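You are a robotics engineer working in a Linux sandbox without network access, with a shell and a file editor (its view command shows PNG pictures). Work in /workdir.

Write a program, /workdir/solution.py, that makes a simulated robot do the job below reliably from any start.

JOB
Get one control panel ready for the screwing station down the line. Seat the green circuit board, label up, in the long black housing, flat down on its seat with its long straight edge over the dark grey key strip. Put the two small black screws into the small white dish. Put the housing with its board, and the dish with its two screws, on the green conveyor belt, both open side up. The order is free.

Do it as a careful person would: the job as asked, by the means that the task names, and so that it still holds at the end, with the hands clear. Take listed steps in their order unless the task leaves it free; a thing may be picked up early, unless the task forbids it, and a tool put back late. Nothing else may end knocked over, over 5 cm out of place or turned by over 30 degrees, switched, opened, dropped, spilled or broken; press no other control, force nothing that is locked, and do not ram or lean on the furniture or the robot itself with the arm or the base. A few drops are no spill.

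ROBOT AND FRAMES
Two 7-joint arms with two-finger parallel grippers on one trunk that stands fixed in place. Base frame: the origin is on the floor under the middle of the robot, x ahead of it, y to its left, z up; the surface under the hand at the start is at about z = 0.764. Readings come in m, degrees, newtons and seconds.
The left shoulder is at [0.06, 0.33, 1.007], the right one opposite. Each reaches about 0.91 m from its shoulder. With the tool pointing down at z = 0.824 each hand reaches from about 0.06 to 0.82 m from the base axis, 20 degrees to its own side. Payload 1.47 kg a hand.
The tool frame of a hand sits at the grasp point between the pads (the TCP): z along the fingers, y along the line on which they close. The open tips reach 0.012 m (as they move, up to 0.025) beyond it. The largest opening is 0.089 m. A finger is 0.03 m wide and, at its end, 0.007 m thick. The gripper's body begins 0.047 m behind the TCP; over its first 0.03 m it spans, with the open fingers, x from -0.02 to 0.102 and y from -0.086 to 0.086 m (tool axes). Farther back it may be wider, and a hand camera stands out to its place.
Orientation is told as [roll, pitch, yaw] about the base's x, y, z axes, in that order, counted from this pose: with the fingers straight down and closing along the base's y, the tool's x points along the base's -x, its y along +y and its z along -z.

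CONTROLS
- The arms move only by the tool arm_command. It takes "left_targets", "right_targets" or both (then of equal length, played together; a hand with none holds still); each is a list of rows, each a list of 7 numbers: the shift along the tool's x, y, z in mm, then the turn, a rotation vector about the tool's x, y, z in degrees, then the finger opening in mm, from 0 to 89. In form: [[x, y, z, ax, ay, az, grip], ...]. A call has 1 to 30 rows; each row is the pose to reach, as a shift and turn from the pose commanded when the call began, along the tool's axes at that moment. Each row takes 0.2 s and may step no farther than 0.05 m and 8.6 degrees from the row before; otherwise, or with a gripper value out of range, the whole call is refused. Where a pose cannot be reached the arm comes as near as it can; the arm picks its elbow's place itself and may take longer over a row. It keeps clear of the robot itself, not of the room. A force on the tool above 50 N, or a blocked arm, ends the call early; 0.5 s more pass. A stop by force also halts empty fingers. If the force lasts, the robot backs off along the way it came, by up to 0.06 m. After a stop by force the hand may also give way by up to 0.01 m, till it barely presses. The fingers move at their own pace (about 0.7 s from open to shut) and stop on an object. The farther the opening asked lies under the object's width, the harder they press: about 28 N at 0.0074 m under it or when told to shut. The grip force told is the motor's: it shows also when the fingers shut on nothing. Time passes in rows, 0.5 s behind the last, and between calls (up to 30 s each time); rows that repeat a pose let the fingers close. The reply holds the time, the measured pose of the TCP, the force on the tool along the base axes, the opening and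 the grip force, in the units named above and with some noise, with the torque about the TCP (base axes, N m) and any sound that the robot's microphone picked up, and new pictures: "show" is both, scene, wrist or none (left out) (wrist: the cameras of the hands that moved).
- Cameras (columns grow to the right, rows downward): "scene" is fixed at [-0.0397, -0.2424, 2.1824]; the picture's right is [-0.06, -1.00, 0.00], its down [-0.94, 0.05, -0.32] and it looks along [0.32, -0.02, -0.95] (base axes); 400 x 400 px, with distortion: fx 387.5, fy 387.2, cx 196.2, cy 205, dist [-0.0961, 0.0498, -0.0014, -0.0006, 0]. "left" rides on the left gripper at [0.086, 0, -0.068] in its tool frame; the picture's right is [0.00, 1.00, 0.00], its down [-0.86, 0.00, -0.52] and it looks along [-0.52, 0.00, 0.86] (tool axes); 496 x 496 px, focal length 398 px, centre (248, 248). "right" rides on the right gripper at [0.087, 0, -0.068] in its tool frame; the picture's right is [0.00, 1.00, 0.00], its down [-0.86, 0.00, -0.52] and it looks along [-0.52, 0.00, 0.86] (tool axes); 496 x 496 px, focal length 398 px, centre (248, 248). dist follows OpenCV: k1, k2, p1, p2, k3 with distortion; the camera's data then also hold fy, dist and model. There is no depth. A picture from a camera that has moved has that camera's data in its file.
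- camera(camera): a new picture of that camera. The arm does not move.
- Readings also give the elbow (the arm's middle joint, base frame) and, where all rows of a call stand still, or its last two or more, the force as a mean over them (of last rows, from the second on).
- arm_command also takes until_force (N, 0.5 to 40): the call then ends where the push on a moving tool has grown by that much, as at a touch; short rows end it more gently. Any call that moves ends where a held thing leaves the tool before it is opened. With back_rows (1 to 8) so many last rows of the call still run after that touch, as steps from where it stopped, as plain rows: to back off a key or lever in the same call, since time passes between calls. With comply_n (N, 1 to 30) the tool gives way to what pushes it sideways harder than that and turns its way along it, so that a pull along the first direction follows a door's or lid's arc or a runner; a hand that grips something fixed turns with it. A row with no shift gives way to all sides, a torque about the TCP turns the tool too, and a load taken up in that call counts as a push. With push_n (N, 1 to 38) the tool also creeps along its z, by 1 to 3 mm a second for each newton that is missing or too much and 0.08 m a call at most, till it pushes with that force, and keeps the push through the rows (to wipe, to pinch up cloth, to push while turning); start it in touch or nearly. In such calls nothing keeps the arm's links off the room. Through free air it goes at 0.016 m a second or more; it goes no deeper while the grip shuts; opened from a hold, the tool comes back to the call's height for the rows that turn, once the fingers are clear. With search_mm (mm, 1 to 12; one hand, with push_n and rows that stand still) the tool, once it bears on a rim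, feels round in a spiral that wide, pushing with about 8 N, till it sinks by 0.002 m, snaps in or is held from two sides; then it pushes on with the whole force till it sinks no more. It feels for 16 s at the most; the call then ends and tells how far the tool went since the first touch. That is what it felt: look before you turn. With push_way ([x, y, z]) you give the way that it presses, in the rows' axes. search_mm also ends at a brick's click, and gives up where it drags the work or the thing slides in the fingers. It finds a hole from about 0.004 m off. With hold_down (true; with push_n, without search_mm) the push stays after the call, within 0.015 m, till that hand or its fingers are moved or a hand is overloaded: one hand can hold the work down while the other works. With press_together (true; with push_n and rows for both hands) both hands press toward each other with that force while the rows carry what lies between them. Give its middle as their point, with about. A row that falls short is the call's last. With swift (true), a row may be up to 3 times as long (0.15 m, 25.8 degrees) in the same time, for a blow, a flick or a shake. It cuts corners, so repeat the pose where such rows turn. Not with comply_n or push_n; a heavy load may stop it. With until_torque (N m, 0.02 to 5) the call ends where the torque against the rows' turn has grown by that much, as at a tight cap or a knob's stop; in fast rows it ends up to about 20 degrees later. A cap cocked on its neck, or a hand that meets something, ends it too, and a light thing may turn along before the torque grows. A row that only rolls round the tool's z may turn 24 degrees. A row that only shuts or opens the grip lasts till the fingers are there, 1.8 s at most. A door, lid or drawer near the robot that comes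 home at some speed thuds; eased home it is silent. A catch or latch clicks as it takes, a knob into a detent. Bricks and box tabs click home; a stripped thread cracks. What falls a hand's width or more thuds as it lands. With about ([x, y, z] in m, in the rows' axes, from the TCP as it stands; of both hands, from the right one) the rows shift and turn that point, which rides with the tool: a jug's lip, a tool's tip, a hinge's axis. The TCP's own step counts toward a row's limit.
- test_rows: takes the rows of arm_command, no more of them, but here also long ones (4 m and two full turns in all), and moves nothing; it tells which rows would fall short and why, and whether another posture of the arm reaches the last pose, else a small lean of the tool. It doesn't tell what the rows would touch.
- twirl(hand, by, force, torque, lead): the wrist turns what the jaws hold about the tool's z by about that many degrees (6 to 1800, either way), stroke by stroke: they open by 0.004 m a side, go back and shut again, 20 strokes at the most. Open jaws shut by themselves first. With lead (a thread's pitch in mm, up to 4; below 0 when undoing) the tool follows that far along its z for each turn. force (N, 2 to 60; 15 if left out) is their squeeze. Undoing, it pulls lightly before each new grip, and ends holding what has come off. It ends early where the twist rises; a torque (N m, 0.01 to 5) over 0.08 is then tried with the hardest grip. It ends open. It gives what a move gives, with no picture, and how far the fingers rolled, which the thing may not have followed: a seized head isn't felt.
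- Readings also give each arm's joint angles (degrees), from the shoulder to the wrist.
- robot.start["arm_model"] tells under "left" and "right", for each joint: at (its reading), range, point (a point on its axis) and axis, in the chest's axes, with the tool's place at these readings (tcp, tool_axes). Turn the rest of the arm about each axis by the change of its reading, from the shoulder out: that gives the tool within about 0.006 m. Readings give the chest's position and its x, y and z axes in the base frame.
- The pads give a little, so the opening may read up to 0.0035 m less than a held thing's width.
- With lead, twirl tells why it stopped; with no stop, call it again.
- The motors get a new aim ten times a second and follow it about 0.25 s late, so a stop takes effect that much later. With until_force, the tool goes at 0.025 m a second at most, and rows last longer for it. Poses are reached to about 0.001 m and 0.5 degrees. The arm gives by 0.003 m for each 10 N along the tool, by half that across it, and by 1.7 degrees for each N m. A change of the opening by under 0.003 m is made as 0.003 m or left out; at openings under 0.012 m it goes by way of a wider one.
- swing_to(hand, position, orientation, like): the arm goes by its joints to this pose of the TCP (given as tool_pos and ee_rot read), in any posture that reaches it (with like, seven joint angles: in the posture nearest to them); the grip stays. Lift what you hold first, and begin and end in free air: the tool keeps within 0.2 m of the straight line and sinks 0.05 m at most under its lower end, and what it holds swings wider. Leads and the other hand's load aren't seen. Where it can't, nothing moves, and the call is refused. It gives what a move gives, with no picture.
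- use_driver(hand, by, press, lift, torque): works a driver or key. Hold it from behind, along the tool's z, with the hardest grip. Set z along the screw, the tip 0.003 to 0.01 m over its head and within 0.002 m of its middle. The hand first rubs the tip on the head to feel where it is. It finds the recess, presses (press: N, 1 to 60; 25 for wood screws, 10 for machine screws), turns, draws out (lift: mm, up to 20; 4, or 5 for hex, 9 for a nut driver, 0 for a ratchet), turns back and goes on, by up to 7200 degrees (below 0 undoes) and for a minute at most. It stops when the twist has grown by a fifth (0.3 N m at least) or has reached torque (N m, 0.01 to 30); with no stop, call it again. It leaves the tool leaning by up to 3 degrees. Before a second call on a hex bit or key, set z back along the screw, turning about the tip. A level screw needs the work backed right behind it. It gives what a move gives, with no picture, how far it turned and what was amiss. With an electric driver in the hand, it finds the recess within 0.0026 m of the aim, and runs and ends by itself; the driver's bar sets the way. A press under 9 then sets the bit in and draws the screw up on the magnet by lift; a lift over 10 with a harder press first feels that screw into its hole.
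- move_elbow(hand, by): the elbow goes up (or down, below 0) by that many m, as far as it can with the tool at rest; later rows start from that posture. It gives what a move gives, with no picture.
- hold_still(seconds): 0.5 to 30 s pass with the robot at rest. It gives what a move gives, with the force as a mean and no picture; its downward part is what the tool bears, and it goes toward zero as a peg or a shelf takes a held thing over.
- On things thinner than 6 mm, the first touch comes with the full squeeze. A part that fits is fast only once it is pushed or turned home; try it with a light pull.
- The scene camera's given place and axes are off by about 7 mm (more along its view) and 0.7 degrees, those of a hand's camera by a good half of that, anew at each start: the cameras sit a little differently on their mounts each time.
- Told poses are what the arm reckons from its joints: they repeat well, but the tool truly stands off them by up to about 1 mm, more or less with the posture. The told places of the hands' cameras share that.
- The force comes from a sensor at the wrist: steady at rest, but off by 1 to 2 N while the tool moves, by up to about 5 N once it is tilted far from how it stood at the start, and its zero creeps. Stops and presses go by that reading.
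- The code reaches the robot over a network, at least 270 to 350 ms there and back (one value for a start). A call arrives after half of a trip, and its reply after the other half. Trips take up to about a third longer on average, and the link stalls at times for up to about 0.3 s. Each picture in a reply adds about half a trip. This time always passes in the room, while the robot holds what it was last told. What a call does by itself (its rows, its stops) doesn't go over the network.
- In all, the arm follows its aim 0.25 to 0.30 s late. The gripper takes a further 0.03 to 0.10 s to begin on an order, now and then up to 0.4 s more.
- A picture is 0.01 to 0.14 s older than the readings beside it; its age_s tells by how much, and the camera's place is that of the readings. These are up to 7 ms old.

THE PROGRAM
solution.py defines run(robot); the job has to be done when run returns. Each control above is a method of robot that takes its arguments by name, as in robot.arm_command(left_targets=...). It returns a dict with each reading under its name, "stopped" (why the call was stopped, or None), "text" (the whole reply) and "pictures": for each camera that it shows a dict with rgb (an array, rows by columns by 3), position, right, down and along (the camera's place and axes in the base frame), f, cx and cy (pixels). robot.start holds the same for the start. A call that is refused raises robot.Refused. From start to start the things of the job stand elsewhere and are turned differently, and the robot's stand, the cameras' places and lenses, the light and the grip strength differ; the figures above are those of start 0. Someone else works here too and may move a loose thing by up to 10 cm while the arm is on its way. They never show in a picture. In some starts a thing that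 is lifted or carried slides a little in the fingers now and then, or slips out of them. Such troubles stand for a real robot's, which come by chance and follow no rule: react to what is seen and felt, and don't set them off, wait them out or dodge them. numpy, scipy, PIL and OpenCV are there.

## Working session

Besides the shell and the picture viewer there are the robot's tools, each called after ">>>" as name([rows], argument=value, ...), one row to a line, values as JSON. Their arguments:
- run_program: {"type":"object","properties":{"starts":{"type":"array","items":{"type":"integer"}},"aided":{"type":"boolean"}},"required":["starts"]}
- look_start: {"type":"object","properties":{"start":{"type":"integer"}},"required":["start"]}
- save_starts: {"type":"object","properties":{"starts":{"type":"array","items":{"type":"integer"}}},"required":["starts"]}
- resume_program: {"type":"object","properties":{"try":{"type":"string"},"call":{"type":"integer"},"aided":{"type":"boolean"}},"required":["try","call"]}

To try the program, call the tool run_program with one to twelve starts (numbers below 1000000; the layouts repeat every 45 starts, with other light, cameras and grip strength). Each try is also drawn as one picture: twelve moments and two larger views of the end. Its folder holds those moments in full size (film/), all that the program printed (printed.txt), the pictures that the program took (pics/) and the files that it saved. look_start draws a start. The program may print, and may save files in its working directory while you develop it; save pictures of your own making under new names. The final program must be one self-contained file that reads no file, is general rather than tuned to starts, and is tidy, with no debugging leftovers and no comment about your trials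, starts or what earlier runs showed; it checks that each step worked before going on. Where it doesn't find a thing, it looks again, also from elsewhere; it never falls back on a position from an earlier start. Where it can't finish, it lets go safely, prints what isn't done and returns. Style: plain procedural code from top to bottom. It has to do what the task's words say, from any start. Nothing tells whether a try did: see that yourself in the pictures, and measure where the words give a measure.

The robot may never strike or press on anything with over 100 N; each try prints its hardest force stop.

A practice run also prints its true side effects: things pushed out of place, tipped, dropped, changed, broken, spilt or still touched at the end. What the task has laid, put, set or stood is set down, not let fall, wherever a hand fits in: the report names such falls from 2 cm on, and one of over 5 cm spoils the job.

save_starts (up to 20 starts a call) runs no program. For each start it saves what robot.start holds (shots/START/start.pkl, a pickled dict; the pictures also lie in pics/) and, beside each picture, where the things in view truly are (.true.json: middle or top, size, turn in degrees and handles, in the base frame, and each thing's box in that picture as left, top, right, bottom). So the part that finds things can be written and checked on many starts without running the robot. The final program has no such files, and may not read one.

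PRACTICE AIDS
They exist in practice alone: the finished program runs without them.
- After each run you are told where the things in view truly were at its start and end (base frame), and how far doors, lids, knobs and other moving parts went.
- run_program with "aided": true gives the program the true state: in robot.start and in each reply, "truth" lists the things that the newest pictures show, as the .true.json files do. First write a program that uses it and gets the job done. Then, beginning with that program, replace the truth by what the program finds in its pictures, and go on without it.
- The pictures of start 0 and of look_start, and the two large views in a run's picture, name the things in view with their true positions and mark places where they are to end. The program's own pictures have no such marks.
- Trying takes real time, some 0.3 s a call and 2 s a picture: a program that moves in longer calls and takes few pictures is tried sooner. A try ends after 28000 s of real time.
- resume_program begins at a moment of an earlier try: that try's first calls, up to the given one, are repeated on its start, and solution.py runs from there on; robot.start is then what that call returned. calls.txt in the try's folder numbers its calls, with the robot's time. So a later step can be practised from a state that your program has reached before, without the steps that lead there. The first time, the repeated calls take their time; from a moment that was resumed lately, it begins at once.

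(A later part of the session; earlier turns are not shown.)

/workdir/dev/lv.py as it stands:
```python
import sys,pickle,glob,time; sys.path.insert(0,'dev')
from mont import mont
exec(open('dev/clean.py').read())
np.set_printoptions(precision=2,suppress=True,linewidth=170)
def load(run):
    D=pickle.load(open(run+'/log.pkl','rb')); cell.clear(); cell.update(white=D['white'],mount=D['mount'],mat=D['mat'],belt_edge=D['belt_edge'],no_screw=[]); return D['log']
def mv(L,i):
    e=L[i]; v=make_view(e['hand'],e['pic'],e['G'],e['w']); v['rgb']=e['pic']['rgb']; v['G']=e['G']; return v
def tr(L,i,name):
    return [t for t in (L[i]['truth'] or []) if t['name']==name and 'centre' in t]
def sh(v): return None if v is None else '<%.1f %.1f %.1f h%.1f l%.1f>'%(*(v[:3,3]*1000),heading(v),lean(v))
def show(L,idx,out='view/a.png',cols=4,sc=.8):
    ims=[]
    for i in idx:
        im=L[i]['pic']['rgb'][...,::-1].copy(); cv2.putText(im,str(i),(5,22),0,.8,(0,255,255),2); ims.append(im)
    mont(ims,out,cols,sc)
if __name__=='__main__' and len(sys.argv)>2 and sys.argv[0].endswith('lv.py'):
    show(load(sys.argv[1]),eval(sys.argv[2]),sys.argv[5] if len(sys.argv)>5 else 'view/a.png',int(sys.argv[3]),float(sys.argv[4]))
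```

View /workdir/view/a.png

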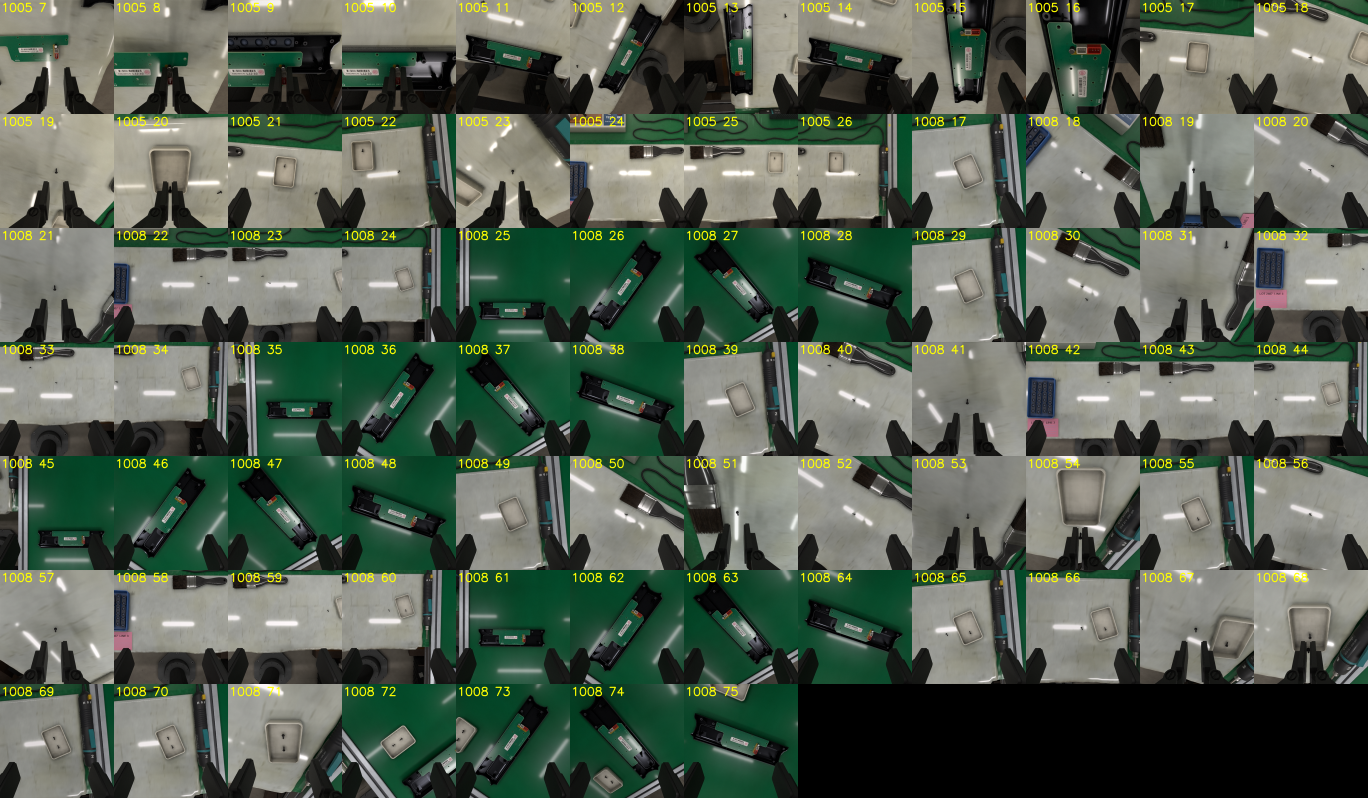

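>>> run_program(starts=[1011,1012,1013,1014,1015,1016,1017,1018,1019,1020,1021,1022])

```text
start 1011: the program ran to its end; ended at 283 s after 139 calls; force stops 0; side effects: none; picture: runs/028_start1011/film.png
truly, at the start (base frame, m): circuit board middle [0.564, 0.127, 0.765], turned -165.0 degrees; board seat top [0.421, -0.298, 0.772], turned -90.0 degrees; screw dish top [0.628, -0.317, 0.762], turned 110.0 degrees; panel housing middle [0.419, -0.299, 0.775], turned -90.0 degrees; conveyor belt middle [0.285, -0.836, 0.728], turned -90.0 degrees; screw dish middle [0.628, -0.317, 0.769], turned 110.0 degrees; broad dust brush middle [0.661, -0.09, 0.768], turned 92.0 degrees; screwdriver bit middle [0.466, -0.528, 0.771], turned to -0.0 degrees (shut 0.0, open 360.0); silicone key strip middle [0.44, -0.299, 0.767], turned -90.0 degrees; torque ring middle [0.499, -0.528, 0.771], turned to -0.0 degrees (shut -90.0, open 90.0); silicone key strip middle [0.537, 0.217, 0.768], turned -2.0 degrees; screwdriver trigger middle [0.558, -0.53, 0.795], turned to -0.0 degrees (shut 0.0, open 9.0); silicone key strip middle [0.543, 0.239, 0.768], turned -1.0 degrees; lot card middle [0.416, 0.25, 0.761], turned -90.0 degrees; key strip tray middle [0.54, 0.25, 0.771], turned -92.0 degrees; silicone key strip middle [0.539, 0.261, 0.768], turned -3.0 degrees
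truly, at the end (base frame, m): circuit board middle [0.292, -0.765, 0.781], turned -90.0 degrees; board seat top [0.293, -0.765, 0.776], turned -90.0 degrees; screw dish top [0.42, -0.693, 0.766], turned 90.0 degrees; panel housing middle [0.291, -0.766, 0.779], turned -90.0 degrees; conveyor belt middle [0.285, -0.836, 0.728], turned -90.0 degrees; screw dish middle [0.42, -0.693, 0.773], turned 90.0 degrees; screwdriver bit middle [0.466, -0.528, 0.771], turned to -0.0 degrees (shut 0.0, open 360.0); torque ring middle [0.499, -0.528, 0.771], turned to -0.0 degrees (shut -90.0, open 90.0); screwdriver trigger middle [0.558, -0.53, 0.795], turned to -0.0 degrees (shut 0.0, open 9.0); lot card middle [0.416, 0.25, 0.761], turned -90.0 degrees; electric screwdriver middle [0.593, -0.528, 0.771], turned -90.0 degrees; silicone key strip middle [0.543, 0.283, 0.768], turned -3.0 degrees; silicone key strip middle [0.539, 0.261, 0.768], turned -3.0 degrees; key strip tray middle [0.54, 0.25, 0.771], turned -92.0 degrees; silicone key strip middle [0.543, 0.239, 0.768], turned -1.0 degrees; silicone key strip middle [0.537, 0.217, 0.768], turned -2.0 degrees
truly, parts that move: screwdriver bit turns from 0 (shut) to 360 (open) degrees: -0 at the start, -0 to -0 on the way, -0 at the end; torque ring turns from -90 (shut) to 90 (open) degrees: -0 at the start, -0 to -0 on the way, -0 at the end; screwdriver trigger turns from 0 (shut) to 9 (open) degrees: -0 at the start, -0 to -0 on the way, -0 at the end; test button slides from 0 (shut) to 4 (open) mm: -0 at the start, -0 to -0 on the way, -0 at the end; tester power switch turns from -12 (shut) to 12 (open) degrees: -12 at the start, -12 to -12 on the way, -12 at the end; tester lid turns from 0 (shut) to 100 (open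) degrees: -0 at the start, -0 to -0 on the way, -0 at the end; direction switch slides from -5 (shut) to 5 (open) mm: 5 at the start, 5 to 5 on the way, 5 at the end; screwdriver speed dial turns from -45 (shut) to 45 (open) degrees: 45 at the start, 45 to 45 on the way, 45 at the end
The panel and its screws are on the belt.

start 1012: the program ran to its end; ended at 412 s after 199 calls; force stops 0; side effects: none; picture: runs/028_start1012/film.png
truly, at the start (base frame, m): circuit board middle [0.541, -0.046, 0.765], turned -95.0 degrees; board seat top [0.421, -0.248, 0.772], turned -90.0 degrees; screw dish top [0.632, -0.253, 0.762], turned -105.0 degrees; small black screw middle [0.447, -0.057, 0.765], turned -105.0 degrees; panel housing middle [0.419, -0.249, 0.775], turned -90.0 degrees; conveyor belt middle [0.285, -0.786, 0.728], turned -90.0 degrees; screw dish middle [0.632, -0.253, 0.769], turned -105.0 degrees; broad dust brush middle [0.661, -0.04, 0.768], turned 92.0 degrees; screwdriver bit middle [0.466, -0.478, 0.771], turned to -0.0 degrees (shut 0.0, open 360.0); silicone key strip middle [0.44, -0.249, 0.767], turned -90.0 degrees; torque ring middle [0.499, -0.478, 0.771], turned to -0.0 degrees (shut -90.0, open 90.0); screwdriver trigger middle [0.558, -0.48, 0.795], turned to -0.0 degrees (shut 0.0, open 9.0); silicone key strip middle [0.537, 0.267, 0.768], turned -2.0 degrees; silicone key strip middle [0.543, 0.289, 0.768], turned -1.0 degrees; electric screwdriver middle [0.593, -0.478, 0.771], turned -90.0 degrees; key strip tray middle [0.54, 0.3, 0.771], turned -92.0 degrees
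truly, at the end (base frame, m): circuit board middle [0.282, -0.722, 0.781], turned -90.0 degrees; board seat top [0.282, -0.722, 0.776], turned -90.0 degrees; screw dish top [0.41, -0.651, 0.766], turned -90.0 degrees; small black screw middle [0.409, -0.634, 0.77], turned 23.0 degrees; panel housing middle [0.28, -0.723, 0.779], turned -90.0 degrees; conveyor belt middle [0.285, -0.786, 0.728], turned -90.0 degrees; screw dish middle [0.41, -0.651, 0.773], turned -90.0 degrees; screwdriver bit middle [0.466, -0.478, 0.771], turned to -0.0 degrees (shut 0.0, open 360.0); torque ring middle [0.499, -0.478, 0.771], turned to -0.0 degrees (shut -90.0, open 90.0); lot card middle [0.416, 0.3, 0.761], turned -90.0 degrees; screwdriver trigger middle [0.558, -0.48, 0.795], turned to -0.0 degrees (shut 0.0, open 9.0); silicone key strip middle [0.301, -0.723, 0.771], turned -90.0 degrees; silicone key strip middle [0.543, 0.333, 0.768], turned -3.0 degrees; silicone key strip middle [0.539, 0.311, 0.768], turned -3.0 degrees; electric screwdriver middle [0.593, -0.478, 0.771], turned -90.0 degrees; key strip tray middle [0.54, 0.3, 0.771], turned -92.0 degrees
truly, parts that move: screwdriver bit turns from 0 (shut) to 360 (open) degrees: -0 at the start, -0 to -0 on the way, -0 at the end; torque ring turns from -90 (shut) to 90 (open) degrees: -0 at the start, -0 to -0 on the way, -0 at the end; screwdriver trigger turns from 0 (shut) to 9 (open) degrees: -0 at the start, -0 to -0 on the way, -0 at the end; direction switch slides from -5 (shut) to 5 (open) mm: 5 at the start, 5 to 5 on the way, 5 at the end; tester power switch turns from -12 (shut) to 12 (open) degrees: -12 at the start, -12 to -12 on the way, -12 at the end; test button slides from 0 (shut) to 4 (open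) mm: -0 at the start, -0 to -0 on the way, -0 at the end; tester lid turns from 0 (shut) to 100 (open) degrees: -0 at the start, -0 to -0 on the way, -0 at the end; counter reset button slides from 0 (shut) to 4 (open) mm: -0 at the start, -0 to -0 on the way, -0 at the end
Setback: the screw slipped out of the fingers
Setback: the right hand was stopped in row 5 (right hand): the held thing left the tool; the commanded pose is now the measured one
The panel and its screws are on the belt.

start 1013: the program ran to its end; ended at 395 s after 188 calls; force stops 0; side effects: none; picture: runs/028_start1013/film.png
truly, at the start (base frame, m): circuit board middle [0.62, 0.158, 0.765], turned -41.0 degrees; board seat top [0.421, -0.248, 0.772], turned -90.0 degrees; small black screw middle [0.404, -0.387, 0.762], turned -122.0 degrees; screw dish top [0.602, -0.314, 0.762], turned 101.0 degrees; small black screw middle [0.485, -0.367, 0.762], turned -63.0 degrees; panel housing middle [0.419, -0.249, 0.775], turned -90.0 degrees; conveyor belt middle [0.285, -0.786, 0.728], turned -90.0 degrees; screw dish middle [0.602, -0.314, 0.769], turned 101.0 degrees; silicone key strip middle [0.44, -0.249, 0.767], turned -90.0 degrees; screwdriver bit middle [0.466, -0.478, 0.771], turned to -0.0 degrees (shut 0.0, open 360.0); screwdriver trigger middle [0.558, -0.48, 0.795], turned to -0.0 degrees (shut 0.0, open 9.0); torque ring middle [0.499, -0.478, 0.771], turned to -0.0 degrees (shut -90.0, open 90.0); broad dust brush middle [0.661, -0.04, 0.768], turned 92.0 degrees; electric screwdriver middle [0.593, -0.478, 0.771], turned -90.0 degrees; direction switch middle [0.665, -0.485, 0.791], slid to 0.005 (shut -0.005, open 0.005); screwdriver cord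 middle [0.774, -0.194, 0.757]
truly, at the end (base frame, m): circuit board middle [0.283, -0.716, 0.781], turned -90.0 degrees; board seat top [0.283, -0.717, 0.776], turned -90.0 degrees; small black screw middle [0.411, -0.657, 0.77], turned 179.0 degrees; screw dish top [0.41, -0.647, 0.766], turned 90.0 degrees; small black screw middle [0.409, -0.631, 0.77], turned 26.0 degrees; panel housing middle [0.281, -0.718, 0.779], turned -90.0 degrees; conveyor belt middle [0.285, -0.786, 0.728], turned -90.0 degrees; screw dish middle [0.41, -0.647, 0.773], turned 90.0 degrees; screwdriver bit middle [0.466, -0.478, 0.771], turned to -0.0 degrees (shut 0.0, open 360.0); torque ring middle [0.499, -0.478, 0.771], turned to -0.0 degrees (shut -90.0, open 90.0); lot card middle [0.416, 0.3, 0.761], turned -90.0 degrees; screwdriver trigger middle [0.558, -0.48, 0.795], turned to -0.0 degrees (shut 0.0, open 9.0); silicone key strip middle [0.543, 0.333, 0.768], turned -3.0 degrees; silicone key strip middle [0.539, 0.311, 0.768], turned -3.0 degrees; electric screwdriver middle [0.593, -0.478, 0.771], turned -90.0 degrees; key strip tray middle [0.54, 0.3, 0.771], turned -92.0 degrees
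truly, parts that move: screwdriver bit turns from 0 (shut) to 360 (open) degrees: -0 at the start, -0 to -0 on the way, -0 at the end; screwdriver trigger turns from 0 (shut) to 9 (open) degrees: -0 at the start, -0 to -0 on the way, -0 at the end; torque ring turns from -90 (shut) to 90 (open) degrees: -0 at the start, -0 to -0 on the way, -0 at the end; direction switch slides from -5 (shut) to 5 (open) mm: 5 at the start, 5 to 5 on the way, 5 at the end; tester power switch turns from -12 (shut) to 12 (open) degrees: -12 at the start, -12 to -12 on the way, -12 at the end; test button slides from 0 (shut) to 4 (open) mm: -0 at the start, -0 to -0 on the way, -0 at the end; tester lid turns from 0 (shut) to 100 (open) degrees: -0 at the start, -0 to -0 on the way, -0 at the end; screwdriver speed dial turns from -45 (shut) to 45 (open) degrees: 45 at the start, 45 to 45 on the way, 45 at the end
Setback: a screw is not where it was
The panel and its screws are on the belt.

start 1014: the program ran to its end; ended at 403 s after 194 calls; force stops 0; side effects: none; picture: runs/028_start1014/film.png
truly, at the start (base frame, m): circuit board middle [0.528, 0.088, 0.765], turned 7.0 degrees; board seat top [0.471, -0.248, 0.772], turned -90.0 degrees; small black screw middle [0.621, -0.322, 0.762], turned 16.0 degrees; screw dish top [0.595, -0.404, 0.762], turned -175.0 degrees; small black screw middle [0.674, 0.064, 0.762], turned -48.0 degrees; panel housing middle [0.469, -0.249, 0.775], turned -90.0 degrees; conveyor belt middle [0.335, -0.786, 0.728], turned -90.0 degrees; screw dish middle [0.595, -0.404, 0.769], turned -175.0 degrees; screwdriver bit middle [0.516, -0.478, 0.771], turned to -0.0 degrees (shut 0.0, open 360.0); torque ring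 middle [0.549, -0.478, 0.771], turned to -0.0 degrees (shut -90.0, open 90.0); screwdriver trigger middle [0.608, -0.48, 0.795], turned to -0.0 degrees (shut 0.0, open 9.0); silicone key strip middle [0.49, -0.249, 0.767], turned -90.0 degrees; electric screwdriver middle [0.643, -0.478, 0.771], turned -90.0 degrees; broad dust brush middle [0.711, -0.04, 0.768], turned 92.0 degrees; direction switch middle [0.715, -0.485, 0.791], slid to 0.005 (shut -0.005, open 0.005); silicone key strip middle [0.587, 0.267, 0.768], turned -2.0 degrees
truly, at the end (base frame, m): circuit board middle [0.332, -0.715, 0.781], turned -89.0 degrees; board seat top [0.333, -0.715, 0.776], turned -89.0 degrees; screw dish top [0.461, -0.643, 0.766], turned 90.0 degrees; small black screw middle [0.46, -0.653, 0.77], turned -173.0 degrees; panel housing middle [0.331, -0.716, 0.779], turned -89.0 degrees; conveyor belt middle [0.335, -0.786, 0.728], turned -90.0 degrees; screw dish middle [0.461, -0.643, 0.773], turned 90.0 degrees; screwdriver bit middle [0.516, -0.478, 0.771], turned to -0.0 degrees (shut 0.0, open 360.0); lot card middle [0.466, 0.3, 0.761], turned -90.0 degrees; torque ring middle [0.549, -0.478, 0.771], turned to -0.0 degrees (shut -90.0, open 90.0); screwdriver trigger middle [0.608, -0.48, 0.795], turned to -0.0 degrees (shut 0.0, open 9.0); silicone key strip middle [0.593, 0.333, 0.768], turned -3.0 degrees; silicone key strip middle [0.589, 0.311, 0.768], turned -3.0 degrees; key strip tray middle [0.59, 0.3, 0.771], turned -92.0 degrees; silicone key strip middle [0.593, 0.289, 0.768], turned -1.0 degrees; electric screwdriver middle [0.643, -0.478, 0.771], turned -90.0 degrees
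truly, parts that move: screwdriver bit turns from 0 (shut) to 360 (open) degrees: -0 at the start, -0 to -0 on the way, -0 at the end; torque ring turns from -90 (shut) to 90 (open) degrees: -0 at the start, -0 to -0 on the way, -0 at the end; screwdriver trigger turns from 0 (shut) to 9 (open) degrees: -0 at the start, -0 to -0 on the way, -0 at the end; direction switch slides from -5 (shut) to 5 (open) mm: 5 at the start, 5 to 5 on the way, 5 at the end; tester power switch turns from -12 (shut) to 12 (open) degrees: -12 at the start, -12 to -12 on the way, -12 at the end; test button slides from 0 (shut) to 4 (open) mm: -0 at the start, -0 to -0 on the way, -0 at the end; counter reset button slides from 0 (shut) to 4 (open) mm: -0 at the start, -0 to -0 on the way, -0 at the end; screwdriver speed dial turns from -45 (shut) to 45 (open) degrees: 45 at the start, 45 to 45 on the way, 45 at the end
Setback: it found no way there; nothing moved
Setback: a screw is not in sight
The panel and its screws are on the belt.

start 1015: the program ran to its end; ended at 394 s after 198 calls; force stops 0; side effects: none; picture: runs/028_start1015/film.png
truly, at the start (base frame, m): circuit board middle [0.472, -0.012, 0.765], turned 84.0 degrees; board seat top [0.421, -0.248, 0.772], turned -90.0 degrees; small black screw middle [0.586, -0.256, 0.762], turned 159.0 degrees; screw dish top [0.652, -0.303, 0.762], turned 66.0 degrees; small black screw middle [0.494, -0.09, 0.762], turned 110.0 degrees; panel housing middle [0.419, -0.249, 0.775], turned -90.0 degrees; conveyor belt middle [0.285, -0.786, 0.728], turned -90.0 degrees; screw dish middle [0.652, -0.303, 0.769], turned 66.0 degrees; screwdriver bit middle [0.466, -0.478, 0.771], turned to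 -0.0 degrees (shut 0.0, open 360.0); screwdriver trigger middle [0.558, -0.48, 0.795], turned to -0.0 degrees (shut 0.0, open 9.0); torque ring middle [0.499, -0.478, 0.771], turned to -0.0 degrees (shut -90.0, open 90.0); electric screwdriver middle [0.593, -0.478, 0.771], turned -90.0 degrees; broad dust brush middle [0.661, -0.04, 0.768], turned 92.0 degrees; direction switch middle [0.665, -0.485, 0.791], slid to 0.005 (shut -0.005, open 0.005); silicone key strip middle [0.44, -0.249, 0.767], turned -90.0 degrees; silicone key strip middle [0.537, 0.267, 0.768], turned -2.0 degrees
truly, at the end (base frame, m): circuit board middle [0.282, -0.713, 0.781], turned -90.0 degrees; board seat top [0.282, -0.714, 0.776], turned -90.0 degrees; screw dish top [0.41, -0.644, 0.766], turned 90.0 degrees; small black screw middle [0.409, -0.627, 0.77], turned 174.0 degrees; panel housing middle [0.28, -0.715, 0.779], turned -90.0 degrees; conveyor belt middle [0.285, -0.786, 0.728], turned -90.0 degrees; screw dish middle [0.41, -0.644, 0.773], turned 90.0 degrees; screwdriver bit middle [0.466, -0.478, 0.771], turned to -0.0 degrees (shut 0.0, open 360.0); torque ring middle [0.499, -0.478, 0.771], turned to -0.0 degrees (shut -90.0, open 90.0); lot card middle [0.416, 0.3, 0.761], turned -90.0 degrees; silicone key strip middle [0.301, -0.715, 0.771], turned -90.0 degrees; screwdriver trigger middle [0.558, -0.48, 0.795], turned to -0.0 degrees (shut 0.0, open 9.0); silicone key strip middle [0.543, 0.333, 0.768], turned -3.0 degrees; silicone key strip middle [0.539, 0.311, 0.768], turned -3.0 degrees; electric screwdriver middle [0.593, -0.478, 0.771], turned -90.0 degrees; key strip tray middle [0.54, 0.3, 0.771], turned -92.0 degrees
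truly, parts that move: screwdriver bit turns from 0 (shut) to 360 (open) degrees: -0 at the start, -0 to -0 on the way, -0 at the end; screwdriver trigger turns from 0 (shut) to 9 (open) degrees: -0 at the start, -0 to -0 on the way, -0 at the end; torque ring turns from -90 (shut) to 90 (open) degrees: -0 at the start, -0 to -0 on the way, -0 at the end; direction switch slides from -5 (shut) to 5 (open) mm: 5 at the start, 5 to 5 on the way, 5 at the end; tester power switch turns from -12 (shut) to 12 (open) degrees: -12 at the start, -12 to -12 on the way, -12 at the end; test button slides from 0 (shut) to 4 (open) mm: -0 at the start, -0 to -0 on the way, -0 at the end; tester lid turns from 0 (shut) to 100 (open) degrees: -0 at the start, -0 to -0 on the way, -0 at the end; screwdriver speed dial turns from -45 (shut) to 45 (open) degrees: 45 at the start, 45 to 45 on the way, 45 at the end
Setback: the right hand was stopped in row 2 (right hand): the held thing left the tool; the commanded pose is now the measured one
Setback: the fingers did not get hold of the screw
The panel and its screws are on the belt.

start 1016: the program ran to its end; ended at 415 s after 200 calls; force stops 0; side effects: none; picture: runs/028_start1016/film.png
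truly, at the start (base frame, m): circuit board middle [0.531, 0.103, 0.765], turned -138.0 degrees; board seat top [0.421, -0.248, 0.772], turned -90.0 degrees; small black screw middle [0.625, -0.216, 0.762], turned -177.0 degrees; screw dish top [0.579, -0.348, 0.762], turned 132.0 degrees; small black screw middle [0.539, -0.072, 0.765], turned -93.0 degrees; panel housing middle [0.419, -0.249, 0.775], turned -90.0 degrees; conveyor belt middle [0.285, -0.786, 0.728], turned -90.0 degrees; screw dish middle [0.579, -0.348, 0.769], turned 132.0 degrees; broad dust brush middle [0.661, -0.04, 0.768], turned 92.0 degrees; screwdriver bit middle [0.466, -0.478, 0.771], turned to -0.0 degrees (shut 0.0, open 360.0); screwdriver trigger middle [0.558, -0.48, 0.795], turned to -0.0 degrees (shut 0.0, open 9.0); torque ring middle [0.499, -0.478, 0.771], turned to -0.0 degrees (shut -90.0, open 90.0); silicone key strip middle [0.44, -0.249, 0.767], turned -90.0 degrees; tester power switch middle [0.801, 0.107, 0.808], turned to -12.0 degrees (shut -12.0, open 12.0); silicone key strip middle [0.537, 0.267, 0.768], turned -2.0 degrees; test button middle [0.802, 0.145, 0.807], slid to -0.0 (shut 0.0, open 0.004)
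truly, at the end (base frame, m): circuit board middle [0.273, -0.709, 0.781], turned -89.0 degrees; board seat top [0.274, -0.71, 0.776], turned -90.0 degrees; small black screw middle [0.402, -0.657, 0.77], turned 166.0 degrees; screw dish top [0.401, -0.641, 0.766], turned 90.0 degrees; small black screw middle [0.399, -0.626, 0.773], turned 161.0 degrees; panel housing middle [0.272, -0.711, 0.779], turned -90.0 degrees; conveyor belt middle [0.285, -0.786, 0.728], turned -90.0 degrees; screw dish middle [0.401, -0.641, 0.773], turned 90.0 degrees; screwdriver bit middle [0.466, -0.478, 0.771], turned to -0.0 degrees (shut 0.0, open 360.0); torque ring middle [0.499, -0.478, 0.771], turned to -0.0 degrees (shut -90.0, open 90.0); lot card middle [0.416, 0.3, 0.761], turned -90.0 degrees; screwdriver trigger middle [0.558, -0.48, 0.795], turned to -0.0 degrees (shut 0.0, open 9.0); silicone key strip middle [0.543, 0.333, 0.768], turned -3.0 degrees; silicone key strip middle [0.539, 0.311, 0.768], turned -3.0 degrees; electric screwdriver middle [0.593, -0.478, 0.771], turned -90.0 degrees; key strip tray middle [0.54, 0.3, 0.771], turned -92.0 degrees
truly, parts that move: screwdriver bit turns from 0 (shut) to 360 (open) degrees: -0 at the start, -0 to -0 on the way, -0 at the end; screwdriver trigger turns from 0 (shut) to 9 (open) degrees: -0 at the start, -0 to -0 on the way, -0 at the end; torque ring turns from -90 (shut) to 90 (open) degrees: -0 at the start, -0 to -0 on the way, -0 at the end; tester power switch turns from -12 (shut) to 12 (open) degrees: -12 at the start, -12 to -12 on the way, -12 at the end; test button slides from 0 (shut) to 4 (open) mm: -0 at the start, -0 to -0 on the way, -0 at the end; direction switch slides from -5 (shut) to 5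 (open) mm: 5 at the start, 5 to 5 on the way, 5 at the end; screwdriver speed dial turns from -45 (shut) to 45 (open) degrees: 45 at the start, 45 to 45 on the way, 45 at the end; supply power switch turns from -12 (shut) to 12 (open) degrees: 12 at the start, 12 to 12 on the way, 12 at the end
Setback: the right hand was stopped in row 6 (right hand): the held thing left the tool; the commanded pose is now the measured one
Setback: the right hand was stopped in row 5 (right hand): the held thing left the tool; the commanded pose is now the measured one
The panel and its screws are on the belt.

start 1017: the program ran to its end; ended at 273 s after 139 calls; force stops 0; side effects: none; picture: runs/028_start1017/film.png
truly, at the start (base frame, m): circuit board middle [0.594, 0.092, 0.765], turned 178.0 degrees; board seat top [0.471, -0.248, 0.772], turned -90.0 degrees; screw dish top [0.579, -0.295, 0.762], turned 81.0 degrees; panel housing middle [0.469, -0.249, 0.775], turned -90.0 degrees; conveyor belt middle [0.335, -0.786, 0.728], turned -90.0 degrees; screw dish middle [0.579, -0.295, 0.769], turned 81.0 degrees; screwdriver bit middle [0.516, -0.478, 0.771], turned to -0.0 degrees (shut 0.0, open 360.0); torque ring middle [0.549, -0.478, 0.771], turned to -0.0 degrees (shut -90.0, open 90.0); silicone key strip middle [0.49, -0.249, 0.767], turned -90.0 degrees; broad dust brush middle [0.711, -0.04, 0.768], turned 92.0 degrees; screwdriver trigger middle [0.608, -0.48, 0.795], turned to -0.0 degrees (shut 0.0, open 9.0); silicone key strip middle [0.587, 0.267, 0.768], turned -2.0 degrees; electric screwdriver middle [0.643, -0.478, 0.771], turned -90.0 degrees; lot card middle [0.466, 0.3, 0.761], turned -90.0 degrees
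truly, at the end (base frame, m): circuit board middle [0.33, -0.71, 0.781], turned -90.0 degrees; board seat top [0.33, -0.711, 0.776], turned -90.0 degrees; screw dish top [0.458, -0.639, 0.766], turned 90.0 degrees; panel housing middle [0.328, -0.712, 0.779], turned -90.0 degrees; conveyor belt middle [0.335, -0.786, 0.728], turned -90.0 degrees; screw dish middle [0.458, -0.639, 0.773], turned 90.0 degrees; silicone key strip middle [0.349, -0.712, 0.771], turned -90.0 degrees; screwdriver bit middle [0.516, -0.478, 0.771], turned to -0.0 degrees (shut 0.0, open 360.0); lot card middle [0.466, 0.3, 0.761], turned -90.0 degrees; torque ring middle [0.549, -0.478, 0.771], turned to -0.0 degrees (shut -90.0, open 90.0); screwdriver trigger middle [0.608, -0.48, 0.795], turned to -0.0 degrees (shut 0.0, open 9.0); silicone key strip middle [0.593, 0.333, 0.768], turned -3.0 degrees; silicone key strip middle [0.589, 0.311, 0.768], turned -3.0 degrees; key strip tray middle [0.59, 0.3, 0.771], turned -92.0 degrees; silicone key strip middle [0.593, 0.289, 0.768], turned -1.0 degrees; electric screwdriver middle [0.643, -0.478, 0.771], turned -90.0 degrees
truly, parts that move: screwdriver bit turns from 0 (shut) to 360 (open) degrees: -0 at the start, -0 to -0 on the way, -0 at the end; torque ring turns from -90 (shut) to 90 (open) degrees: -0 at the start, -0 to -0 on the way, -0 at the end; screwdriver trigger turns from 0 (shut) to 9 (open) degrees: -0 at the start, -0 to -0 on the way, -0 at the end; direction switch slides from -5 (shut) to 5 (open) mm: 5 at the start, 5 to 5 on the way, 5 at the end; tester power switch turns from -12 (shut) to 12 (open) degrees: -12 at the start, -12 to -12 on the way, -12 at the end; test button slides from 0 (shut) to 4 (open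) mm: -0 at the start, -0 to -0 on the way, -0 at the end; tester lid turns from 0 (shut) to 100 (open) degrees: -0 at the start, -0 to -0 on the way, -0 at the end; screwdriver speed dial turns from -45 (shut) to 45 (open) degrees: 45 at the start, 45 to 45 on the way, 45 at the end
The panel and its screws are on the belt.

start 1018: the program ran to its end; ended at 340 s after 171 calls; force stops 0; side effects: none; picture: runs/028_start1018/film.png
truly, at the start (base frame, m): circuit board middle [0.391, -0.026, 0.765], turned -42.0 degrees; board seat top [0.371, -0.298, 0.772], turned -90.0 degrees; small black screw middle [0.496, -0.167, 0.762], turned 111.0 degrees; screw dish top [0.61, -0.371, 0.762], turned -108.0 degrees; panel housing middle [0.369, -0.299, 0.775], turned -90.0 degrees; conveyor belt middle [0.235, -0.836, 0.728], turned -90.0 degrees; screw dish middle [0.61, -0.371, 0.769], turned -108.0 degrees; screwdriver bit middle [0.416, -0.528, 0.771], turned to -0.0 degrees (shut 0.0, open 360.0); screwdriver trigger middle [0.508, -0.53, 0.795], turned to -0.0 degrees (shut 0.0, open 9.0); torque ring middle [0.449, -0.528, 0.771], turned to -0.0 degrees (shut -90.0, open 90.0); electric screwdriver middle [0.543, -0.528, 0.771], turned -90.0 degrees; direction switch middle [0.615, -0.534, 0.791], slid to 0.005 (shut -0.005, open 0.005); broad dust brush middle [0.611, -0.09, 0.768], turned 92.0 degrees; silicone key strip middle [0.39, -0.299, 0.767], turned -90.0 degrees; silicone key strip middle [0.487, 0.217, 0.768], turned -2.0 degrees; silicone key strip middle [0.493, 0.239, 0.768], turned -1.0 degrees
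truly, at the end (base frame, m): circuit board middle [0.23, -0.764, 0.781], turned -90.0 degrees; board seat top [0.23, -0.764, 0.776], turned -90.0 degrees; small black screw middle [0.359, -0.678, 0.77], turned -176.0 degrees; screw dish top [0.358, -0.694, 0.766], turned -90.0 degrees; small black screw middle [0.359, -0.712, 0.77], turned -177.0 degrees; panel housing middle [0.228, -0.765, 0.779], turned -90.0 degrees; conveyor belt middle [0.235, -0.836, 0.728], turned -90.0 degrees; screw dish middle [0.358, -0.694, 0.773], turned -90.0 degrees; screwdriver bit middle [0.416, -0.528, 0.771], turned to -0.0 degrees (shut 0.0, open 360.0); torque ring middle [0.449, -0.528, 0.771], turned to -0.0 degrees (shut -90.0, open 90.0); screwdriver trigger middle [0.508, -0.53, 0.795], turned to -0.0 degrees (shut 0.0, open 9.0); electric screwdriver middle [0.543, -0.528, 0.771], turned -90.0 degrees; lot card middle [0.366, 0.25, 0.761], turned -90.0 degrees; silicone key strip middle [0.493, 0.283, 0.768], turned -3.0 degrees; silicone key strip middle [0.489, 0.261, 0.768], turned -3.0 degrees; key strip tray middle [0.49, 0.25, 0.771], turned -92.0 degrees
truly, parts that move: screwdriver bit turns from 0 (shut) to 360 (open) degrees: -0 at the start, -0 to -0 on the way, -0 at the end; screwdriver trigger turns from 0 (shut) to 9 (open) degrees: -0 at the start, -0 to -0 on the way, -0 at the end; torque ring turns from -90 (shut) to 90 (open) degrees: -0 at the start, -0 to -0 on the way, -0 at the end; direction switch slides from -5 (shut) to 5 (open) mm: 5 at the start, 5 to 5 on the way, 5 at the end; test button slides from 0 (shut) to 4 (open) mm: -0 at the start, -0 to -0 on the way, -0 at the end; tester power switch turns from -12 (shut) to 12 (open) degrees: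 -12 at the start, -12 to -12 on the way, -12 at the end; tester lid turns from 0 (shut) to 100 (open) degrees: -0 at the start, -0 to -0 on the way, -0 at the end; counter reset button slides from 0 (shut) to 4 (open) mm: -0 at the start, -0 to -0 on the way, -0 at the end
Setback: the right hand was stopped in row 14 (right hand): the held thing left the tool; the commanded pose is now the measured one
The panel and its screws are on the belt.

start 1019: the program ran to its end; ended at 260 s after 140 calls; force stops 0; side effects: none; picture: runs/028_start1019/film.png
truly, at the start (base frame, m): circuit board middle [0.437, 0.168, 0.765], turned -9.0 degrees; board seat top [0.421, -0.248, 0.772], turned -90.0 degrees; small black screw middle [0.467, -0.105, 0.762], turned 149.0 degrees; screw dish top [0.554, -0.104, 0.762], turned 25.0 degrees; small black screw middle [0.564, -0.365, 0.762], turned -28.0 degrees; panel housing middle [0.419, -0.249, 0.775], turned -90.0 degrees; conveyor belt middle [0.285, -0.786, 0.728], turned -90.0 degrees; screw dish middle [0.554, -0.104, 0.769], turned 25.0 degrees; screwdriver bit middle [0.466, -0.478, 0.771], turned to -0.0 degrees (shut 0.0, open 360.0); screwdriver trigger middle [0.558, -0.48, 0.795], turned to -0.0 degrees (shut 0.0, open 9.0); torque ring middle [0.499, -0.478, 0.771], turned to -0.0 degrees (shut -90.0, open 90.0); electric screwdriver middle [0.593, -0.478, 0.771], turned -90.0 degrees; direction switch middle [0.665, -0.485, 0.791], slid to 0.005 (shut -0.005, open 0.005); silicone key strip middle [0.44, -0.249, 0.767], turned -90.0 degrees; broad dust brush middle [0.661, -0.04, 0.768], turned 92.0 degrees; silicone key strip middle [0.537, 0.267, 0.768], turned -2.0 degrees
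truly, at the end (base frame, m): circuit board middle [0.297, -0.714, 0.781], turned -90.0 degrees; board seat top [0.297, -0.715, 0.776], turned -90.0 degrees; small black screw middle [0.424, -0.632, 0.77], turned 175.0 degrees; panel housing middle [0.295, -0.716, 0.779], turned -90.0 degrees; conveyor belt middle [0.285, -0.786, 0.728], turned -90.0 degrees; screw dish middle [0.424, -0.644, 0.773], turned 90.0 degrees; screwdriver bit middle [0.466, -0.478, 0.771], turned to -0.0 degrees (shut 0.0, open 360.0); torque ring middle [0.499, -0.478, 0.771], turned to -0.0 degrees (shut -90.0, open 90.0); lot card middle [0.416, 0.3, 0.761], turned -90.0 degrees; silicone key strip middle [0.316, -0.716, 0.771], turned -90.0 degrees; screwdriver trigger middle [0.558, -0.48, 0.795], turned to -0.0 degrees (shut 0.0, open 9.0); silicone key strip middle [0.543, 0.333, 0.768], turned -3.0 degrees; silicone key strip middle [0.539, 0.311, 0.768], turned -3.0 degrees; electric screwdriver middle [0.593, -0.478, 0.771], turned -90.0 degrees; key strip tray middle [0.54, 0.3, 0.771], turned -92.0 degrees; silicone key strip middle [0.543, 0.289, 0.768], turned -1.0 degrees
truly, parts that move: screwdriver bit turns from 0 (shut) to 360 (open) degrees: -0 at the start, -0 to -0 on the way, -0 at the end; screwdriver trigger turns from 0 (shut) to 9 (open) degrees: -0 at the start, -0 to -0 on the way, -0 at the end; torque ring turns from -90 (shut) to 90 (open) degrees: -0 at the start, -0 to -0 on the way, -0 at the end; direction switch slides from -5 (shut) to 5 (open) mm: 5 at the start, 5 to 5 on the way, 5 at the end; tester power switch turns from -12 (shut) to 12 (open) degrees: -12 at the start, -12 to -12 on the way, -12 at the end; test button slides from 0 (shut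) to 4 (open) mm: -0 at the start, -0 to -0 on the way, -0 at the end; tester lid turns from 0 (shut) to 100 (open) degrees: -0 at the start, -0 to -0 on the way, -0 at the end; screwdriver speed dial turns from -45 (shut) to 45 (open) degrees: 45 at the start, 45 to 45 on the way, 45 at the end
The panel and its screws are on the belt.

start 1020: the program ran to its end; ended at 277 s after 139 calls; force stops 0; side effects: none; picture: runs/028_start1020/film.png
truly, at the start (base frame, m): circuit board middle [0.495, 0.125, 0.765], turned -105.0 degrees; board seat top [0.471, -0.248, 0.772], turned -90.0 degrees; small black screw middle [0.56, -0.142, 0.762], turned 145.0 degrees; screw dish top [0.689, -0.383, 0.762], turned -157.0 degrees; panel housing middle [0.469, -0.249, 0.775], turned -90.0 degrees; conveyor belt middle [0.335, -0.786, 0.728], turned -90.0 degrees; screw dish middle [0.689, -0.383, 0.769], turned -157.0 degrees; screwdriver bit middle [0.516, -0.478, 0.771], turned to -0.0 degrees (shut 0.0, open 360.0); silicone key strip middle [0.49, -0.249, 0.767], turned -90.0 degrees; torque ring middle [0.549, -0.478, 0.771], turned to -0.0 degrees (shut -90.0, open 90.0); screwdriver trigger middle [0.608, -0.48, 0.795], turned to -0.0 degrees (shut 0.0, open 9.0); broad dust brush middle [0.711, -0.04, 0.768], turned 92.0 degrees; electric screwdriver middle [0.643, -0.478, 0.771], turned -90.0 degrees
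truly, at the end (base frame, m): circuit board middle [0.331, -0.718, 0.781], turned -89.0 degrees; board seat top [0.332, -0.718, 0.776], turned -89.0 degrees; small black screw middle [0.461, -0.66, 0.77], turned -175.0 degrees; screw dish top [0.461, -0.646, 0.766], turned -90.0 degrees; panel housing middle [0.33, -0.719, 0.779], turned -89.0 degrees; conveyor belt middle [0.335, -0.786, 0.728], turned -90.0 degrees; screw dish middle [0.461, -0.646, 0.773], turned -90.0 degrees; silicone key strip middle [0.352, -0.719, 0.771], turned -89.0 degrees; screwdriver bit middle [0.516, -0.478, 0.771], turned to -0.0 degrees (shut 0.0, open 360.0); lot card middle [0.466, 0.3, 0.761], turned -90.0 degrees; torque ring middle [0.549, -0.478, 0.771], turned to -0.0 degrees (shut -90.0, open 90.0); screwdriver trigger middle [0.608, -0.48, 0.795], turned to -0.0 degrees (shut 0.0, open 9.0); silicone key strip middle [0.593, 0.333, 0.768], turned -3.0 degrees; silicone key strip middle [0.589, 0.311, 0.768], turned -3.0 degrees; key strip tray middle [0.59, 0.3, 0.771], turned -92.0 degrees; silicone key strip middle [0.593, 0.289, 0.768], turned -1.0 degrees
truly, parts that move: screwdriver bit turns from 0 (shut) to 360 (open) degrees: -0 at the start, -0 to -0 on the way, -0 at the end; torque ring turns from -90 (shut) to 90 (open) degrees: -0 at the start, -0 to -0 on the way, -0 at the end; screwdriver trigger turns from 0 (shut) to 9 (open) degrees: -0 at the start, -0 to -0 on the way, -0 at the end; direction switch slides from -5 (shut) to 5 (open) mm: 5 at the start, 5 to 5 on the way, 5 at the end; tester power switch turns from -12 (shut) to 12 (open) degrees: -12 at the start, -12 to -12 on the way, -12 at the end; test button slides from 0 (shut) to 4 (open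) mm: -0 at the start, -0 to -0 on the way, -0 at the end; counter reset button slides from 0 (shut) to 4 (open) mm: -0 at the start, -0 to -0 on the way, -0 at the end; screwdriver speed dial turns from -45 (shut) to 45 (open) degrees: 45 at the start, 45 to 45 on the way, 45 at the end
The panel and its screws are on the belt.

start 1021: the program ran to its end; ended at 421 s after 196 calls; force stops 0; side effects: none; picture: runs/028_start1021/film.png
truly, at the start (base frame, m): circuit board middle [0.445, -0.034, 0.765], turned 158.0 degrees; board seat top [0.421, -0.248, 0.772], turned -90.0 degrees; screw dish top [0.585, -0.331, 0.762], turned -76.0 degrees; panel housing middle [0.419, -0.249, 0.775], turned -90.0 degrees; conveyor belt middle [0.285, -0.786, 0.728], turned -90.0 degrees; screw dish middle [0.585, -0.331, 0.769], turned -76.0 degrees; screwdriver bit middle [0.466, -0.478, 0.771], turned to -0.0 degrees (shut 0.0, open 360.0); torque ring middle [0.499, -0.478, 0.771], turned to -0.0 degrees (shut -90.0, open 90.0); screwdriver trigger middle [0.558, -0.48, 0.795], turned to -0.0 degrees (shut 0.0, open 9.0); silicone key strip middle [0.44, -0.249, 0.767], turned -90.0 degrees; electric screwdriver middle [0.593, -0.478, 0.771], turned -90.0 degrees; broad dust brush middle [0.661, -0.04, 0.768], turned 92.0 degrees; direction switch middle [0.665, -0.484, 0.791], slid to 0.005 (shut -0.005, open 0.005)
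truly, at the end (base frame, m): circuit board middle [0.281, -0.716, 0.781], turned -90.0 degrees; board seat top [0.282, -0.716, 0.776], turned -90.0 degrees; small black screw middle [0.411, -0.631, 0.77], turned -173.0 degrees; screw dish top [0.411, -0.647, 0.766], turned -90.0 degrees; panel housing middle [0.28, -0.717, 0.779], turned -90.0 degrees; conveyor belt middle [0.285, -0.786, 0.728], turned -90.0 degrees; screw dish middle [0.411, -0.647, 0.773], turned -90.0 degrees; screwdriver bit middle [0.466, -0.478, 0.771], turned to -0.0 degrees (shut 0.0, open 360.0); torque ring middle [0.499, -0.478, 0.771], turned to -0.0 degrees (shut -90.0, open 90.0); lot card middle [0.416, 0.3, 0.761], turned -90.0 degrees; silicone key strip middle [0.301, -0.717, 0.771], turned -90.0 degrees; screwdriver trigger middle [0.558, -0.48, 0.795], turned to -0.0 degrees (shut 0.0, open 9.0); key strip tray middle [0.54, 0.3, 0.771], turned -92.0 degrees; electric screwdriver middle [0.593, -0.478, 0.771], turned -90.0 degrees; silicone key strip middle [0.537, 0.267, 0.768], turned -2.0 degrees
truly, parts that move: screwdriver bit turns from 0 (shut) to 360 (open) degrees: -0 at the start, -0 to -0 on the way, -0 at the end; torque ring turns from -90 (shut) to 90 (open) degrees: -0 at the start, -0 to -0 on the way, -0 at the end; screwdriver trigger turns from 0 (shut) to 9 (open) degrees: -0 at the start, -0 to -0 on the way, -0 at the end; direction switch slides from -5 (shut) to 5 (open) mm: 5 at the start, 5 to 5 on the way, 5 at the end; tester power switch turns from -12 (shut) to 12 (open) degrees: -12 at the start, -12 to -12 on the way, -12 at the end; test button slides from 0 (shut) to 4 (open) mm: -0 at the start, -0 to -0 on the way, -0 at the end; counter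 reset button slides from 0 (shut) to 4 (open) mm: -0 at the start, -0 to -0 on the way, -0 at the end; screwdriver speed dial turns from -45 (shut) to 45 (open) degrees: 45 at the start, 45 to 45 on the way, 45 at the end
Setback: the fingers did not get hold of the board
Setback: the screw slipped out of the fingers
The panel and its screws are on the belt.

start 1022: the program ran to its end; ended at 402 s after 198 calls; force stops 0; side effects: none; picture: runs/028_start1022/film.png
truly, at the start (base frame, m): circuit board middle [0.532, -0.031, 0.765], turned -72.0 degrees; board seat top [0.471, -0.298, 0.772], turned -90.0 degrees; screw dish top [0.606, -0.326, 0.762], turned -71.0 degrees; panel housing middle [0.469, -0.299, 0.775], turned -90.0 degrees; conveyor belt middle [0.335, -0.836, 0.728], turned -90.0 degrees; screw dish middle [0.606, -0.326, 0.769], turned -71.0 degrees; screwdriver bit middle [0.516, -0.528, 0.771], turned to -0.0 degrees (shut 0.0, open 360.0); torque ring middle [0.549, -0.528, 0.771], turned to -0.0 degrees (shut -90.0, open 90.0); screwdriver trigger middle [0.608, -0.53, 0.795], turned to -0.0 degrees (shut 0.0, open 9.0); silicone key strip middle [0.49, -0.299, 0.767], turned -90.0 degrees; electric screwdriver middle [0.643, -0.528, 0.771], turned -90.0 degrees; broad dust brush middle [0.711, -0.09, 0.768], turned 92.0 degrees
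truly, at the end (base frame, m): circuit board middle [0.333, -0.76, 0.781], turned -90.0 degrees; board seat top [0.333, -0.761, 0.776], turned -90.0 degrees; screw dish top [0.461, -0.691, 0.766], turned -90.0 degrees; panel housing middle [0.331, -0.762, 0.779], turned -90.0 degrees; conveyor belt middle [0.335, -0.836, 0.728], turned -90.0 degrees; screw dish middle [0.461, -0.691, 0.773], turned -90.0 degrees; screwdriver bit middle [0.516, -0.528, 0.771], turned to -0.0 degrees (shut 0.0, open 360.0); torque ring middle [0.549, -0.528, 0.771], turned to -0.0 degrees (shut -90.0, open 90.0); silicone key strip middle [0.352, -0.762, 0.771], turned -90.0 degrees; screwdriver trigger middle [0.608, -0.53, 0.795], turned to -0.0 degrees (shut 0.0, open 9.0); lot card middle [0.466, 0.25, 0.761], turned -90.0 degrees; electric screwdriver middle [0.643, -0.528, 0.771], turned -90.0 degrees; silicone key strip middle [0.593, 0.283, 0.768], turned -3.0 degrees; silicone key strip middle [0.589, 0.261, 0.768], turned -3.0 degrees; key strip tray middle [0.59, 0.25, 0.771], turned -92.0 degrees; silicone key strip middle [0.593, 0.239, 0.768], turned -1.0 degrees
truly, parts that move: screwdriver bit turns from 0 (shut) to 360 (open) degrees: -0 at the start, -0 to -0 on the way, -0 at the end; torque ring turns from -90 (shut) to 90 (open) degrees: -0 at the start, -0 to -0 on the way, -0 at the end; screwdriver trigger turns from 0 (shut) to 9 (open) degrees: -0 at the start, -0 to -0 on the way, -0 at the end; direction switch slides from -5 (shut) to 5 (open) mm: 5 at the start, 5 to 5 on the way, 5 at the end; test button slides from 0 (shut) to 4 (open) mm: -0 at the start, -0 to -0 on the way, -0 at the end; tester power switch turns from -12 (shut) to 12 (open)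 degrees: -12 at the start, -12 to -12 on the way, -12 at the end; tester lid turns from 0 (shut) to 100 (open) degrees: -0 at the start, -0 to -0 on the way, -0 at the end; counter reset button slides from 0 (shut) to 4 (open) mm: -0 at the start, -0 to -0 on the way, -0 at the end
Setback: the screw slipped out of the fingers
Setback: the fingers did not get hold of the screw
The panel and its screws are on the belt.
```

```bash
cd /workdir && md5sum solution.py && cat dev/verify.py && python dev/verify.py 'runs/028*' 4 0.5; ls runs | tail -30
```

```text
c826d3e06f358ce950f4d6c97bf68ec9  solution.py
exec(open('dev/lv.py').read().split("if __name__")[0])
import os,json
ims=[]
for r in sorted(glob.glob(sys.argv[1])):
    P=sorted(glob.glob(r+'/pics/*.png'),key=lambda p:int(os.path.basename(p).split('_')[0]))
    im=np.hstack([cv2.imread(P[-4])[150:350,150:350].repeat(2,0).repeat(2,1),cv2.imread(P[-3])[30:430,110:410]])
    cv2.putText(im,r[5:],(5,30),0,1.1,(0,255,255),2); ims.append(im)
mont(ims,'view/a.png',int(sys.argv[2]),float(sys.argv[3]))
026_start54
026_start58
026_start66
026_start68
026_start69
026_start79
026_start84
026_start89
027_start1001
027_start1002
027_start1003
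027_start1004
027_start1005
027_start1006
027_start1007
027_start1008
027_start1009
027_start1010
028_start1011
028_start1012
028_start1013
028_start1014
028_start1015
028_start1016
028_start1017
028_start1018
028_start1019
028_start1020
028_start1021
028_start1022
```

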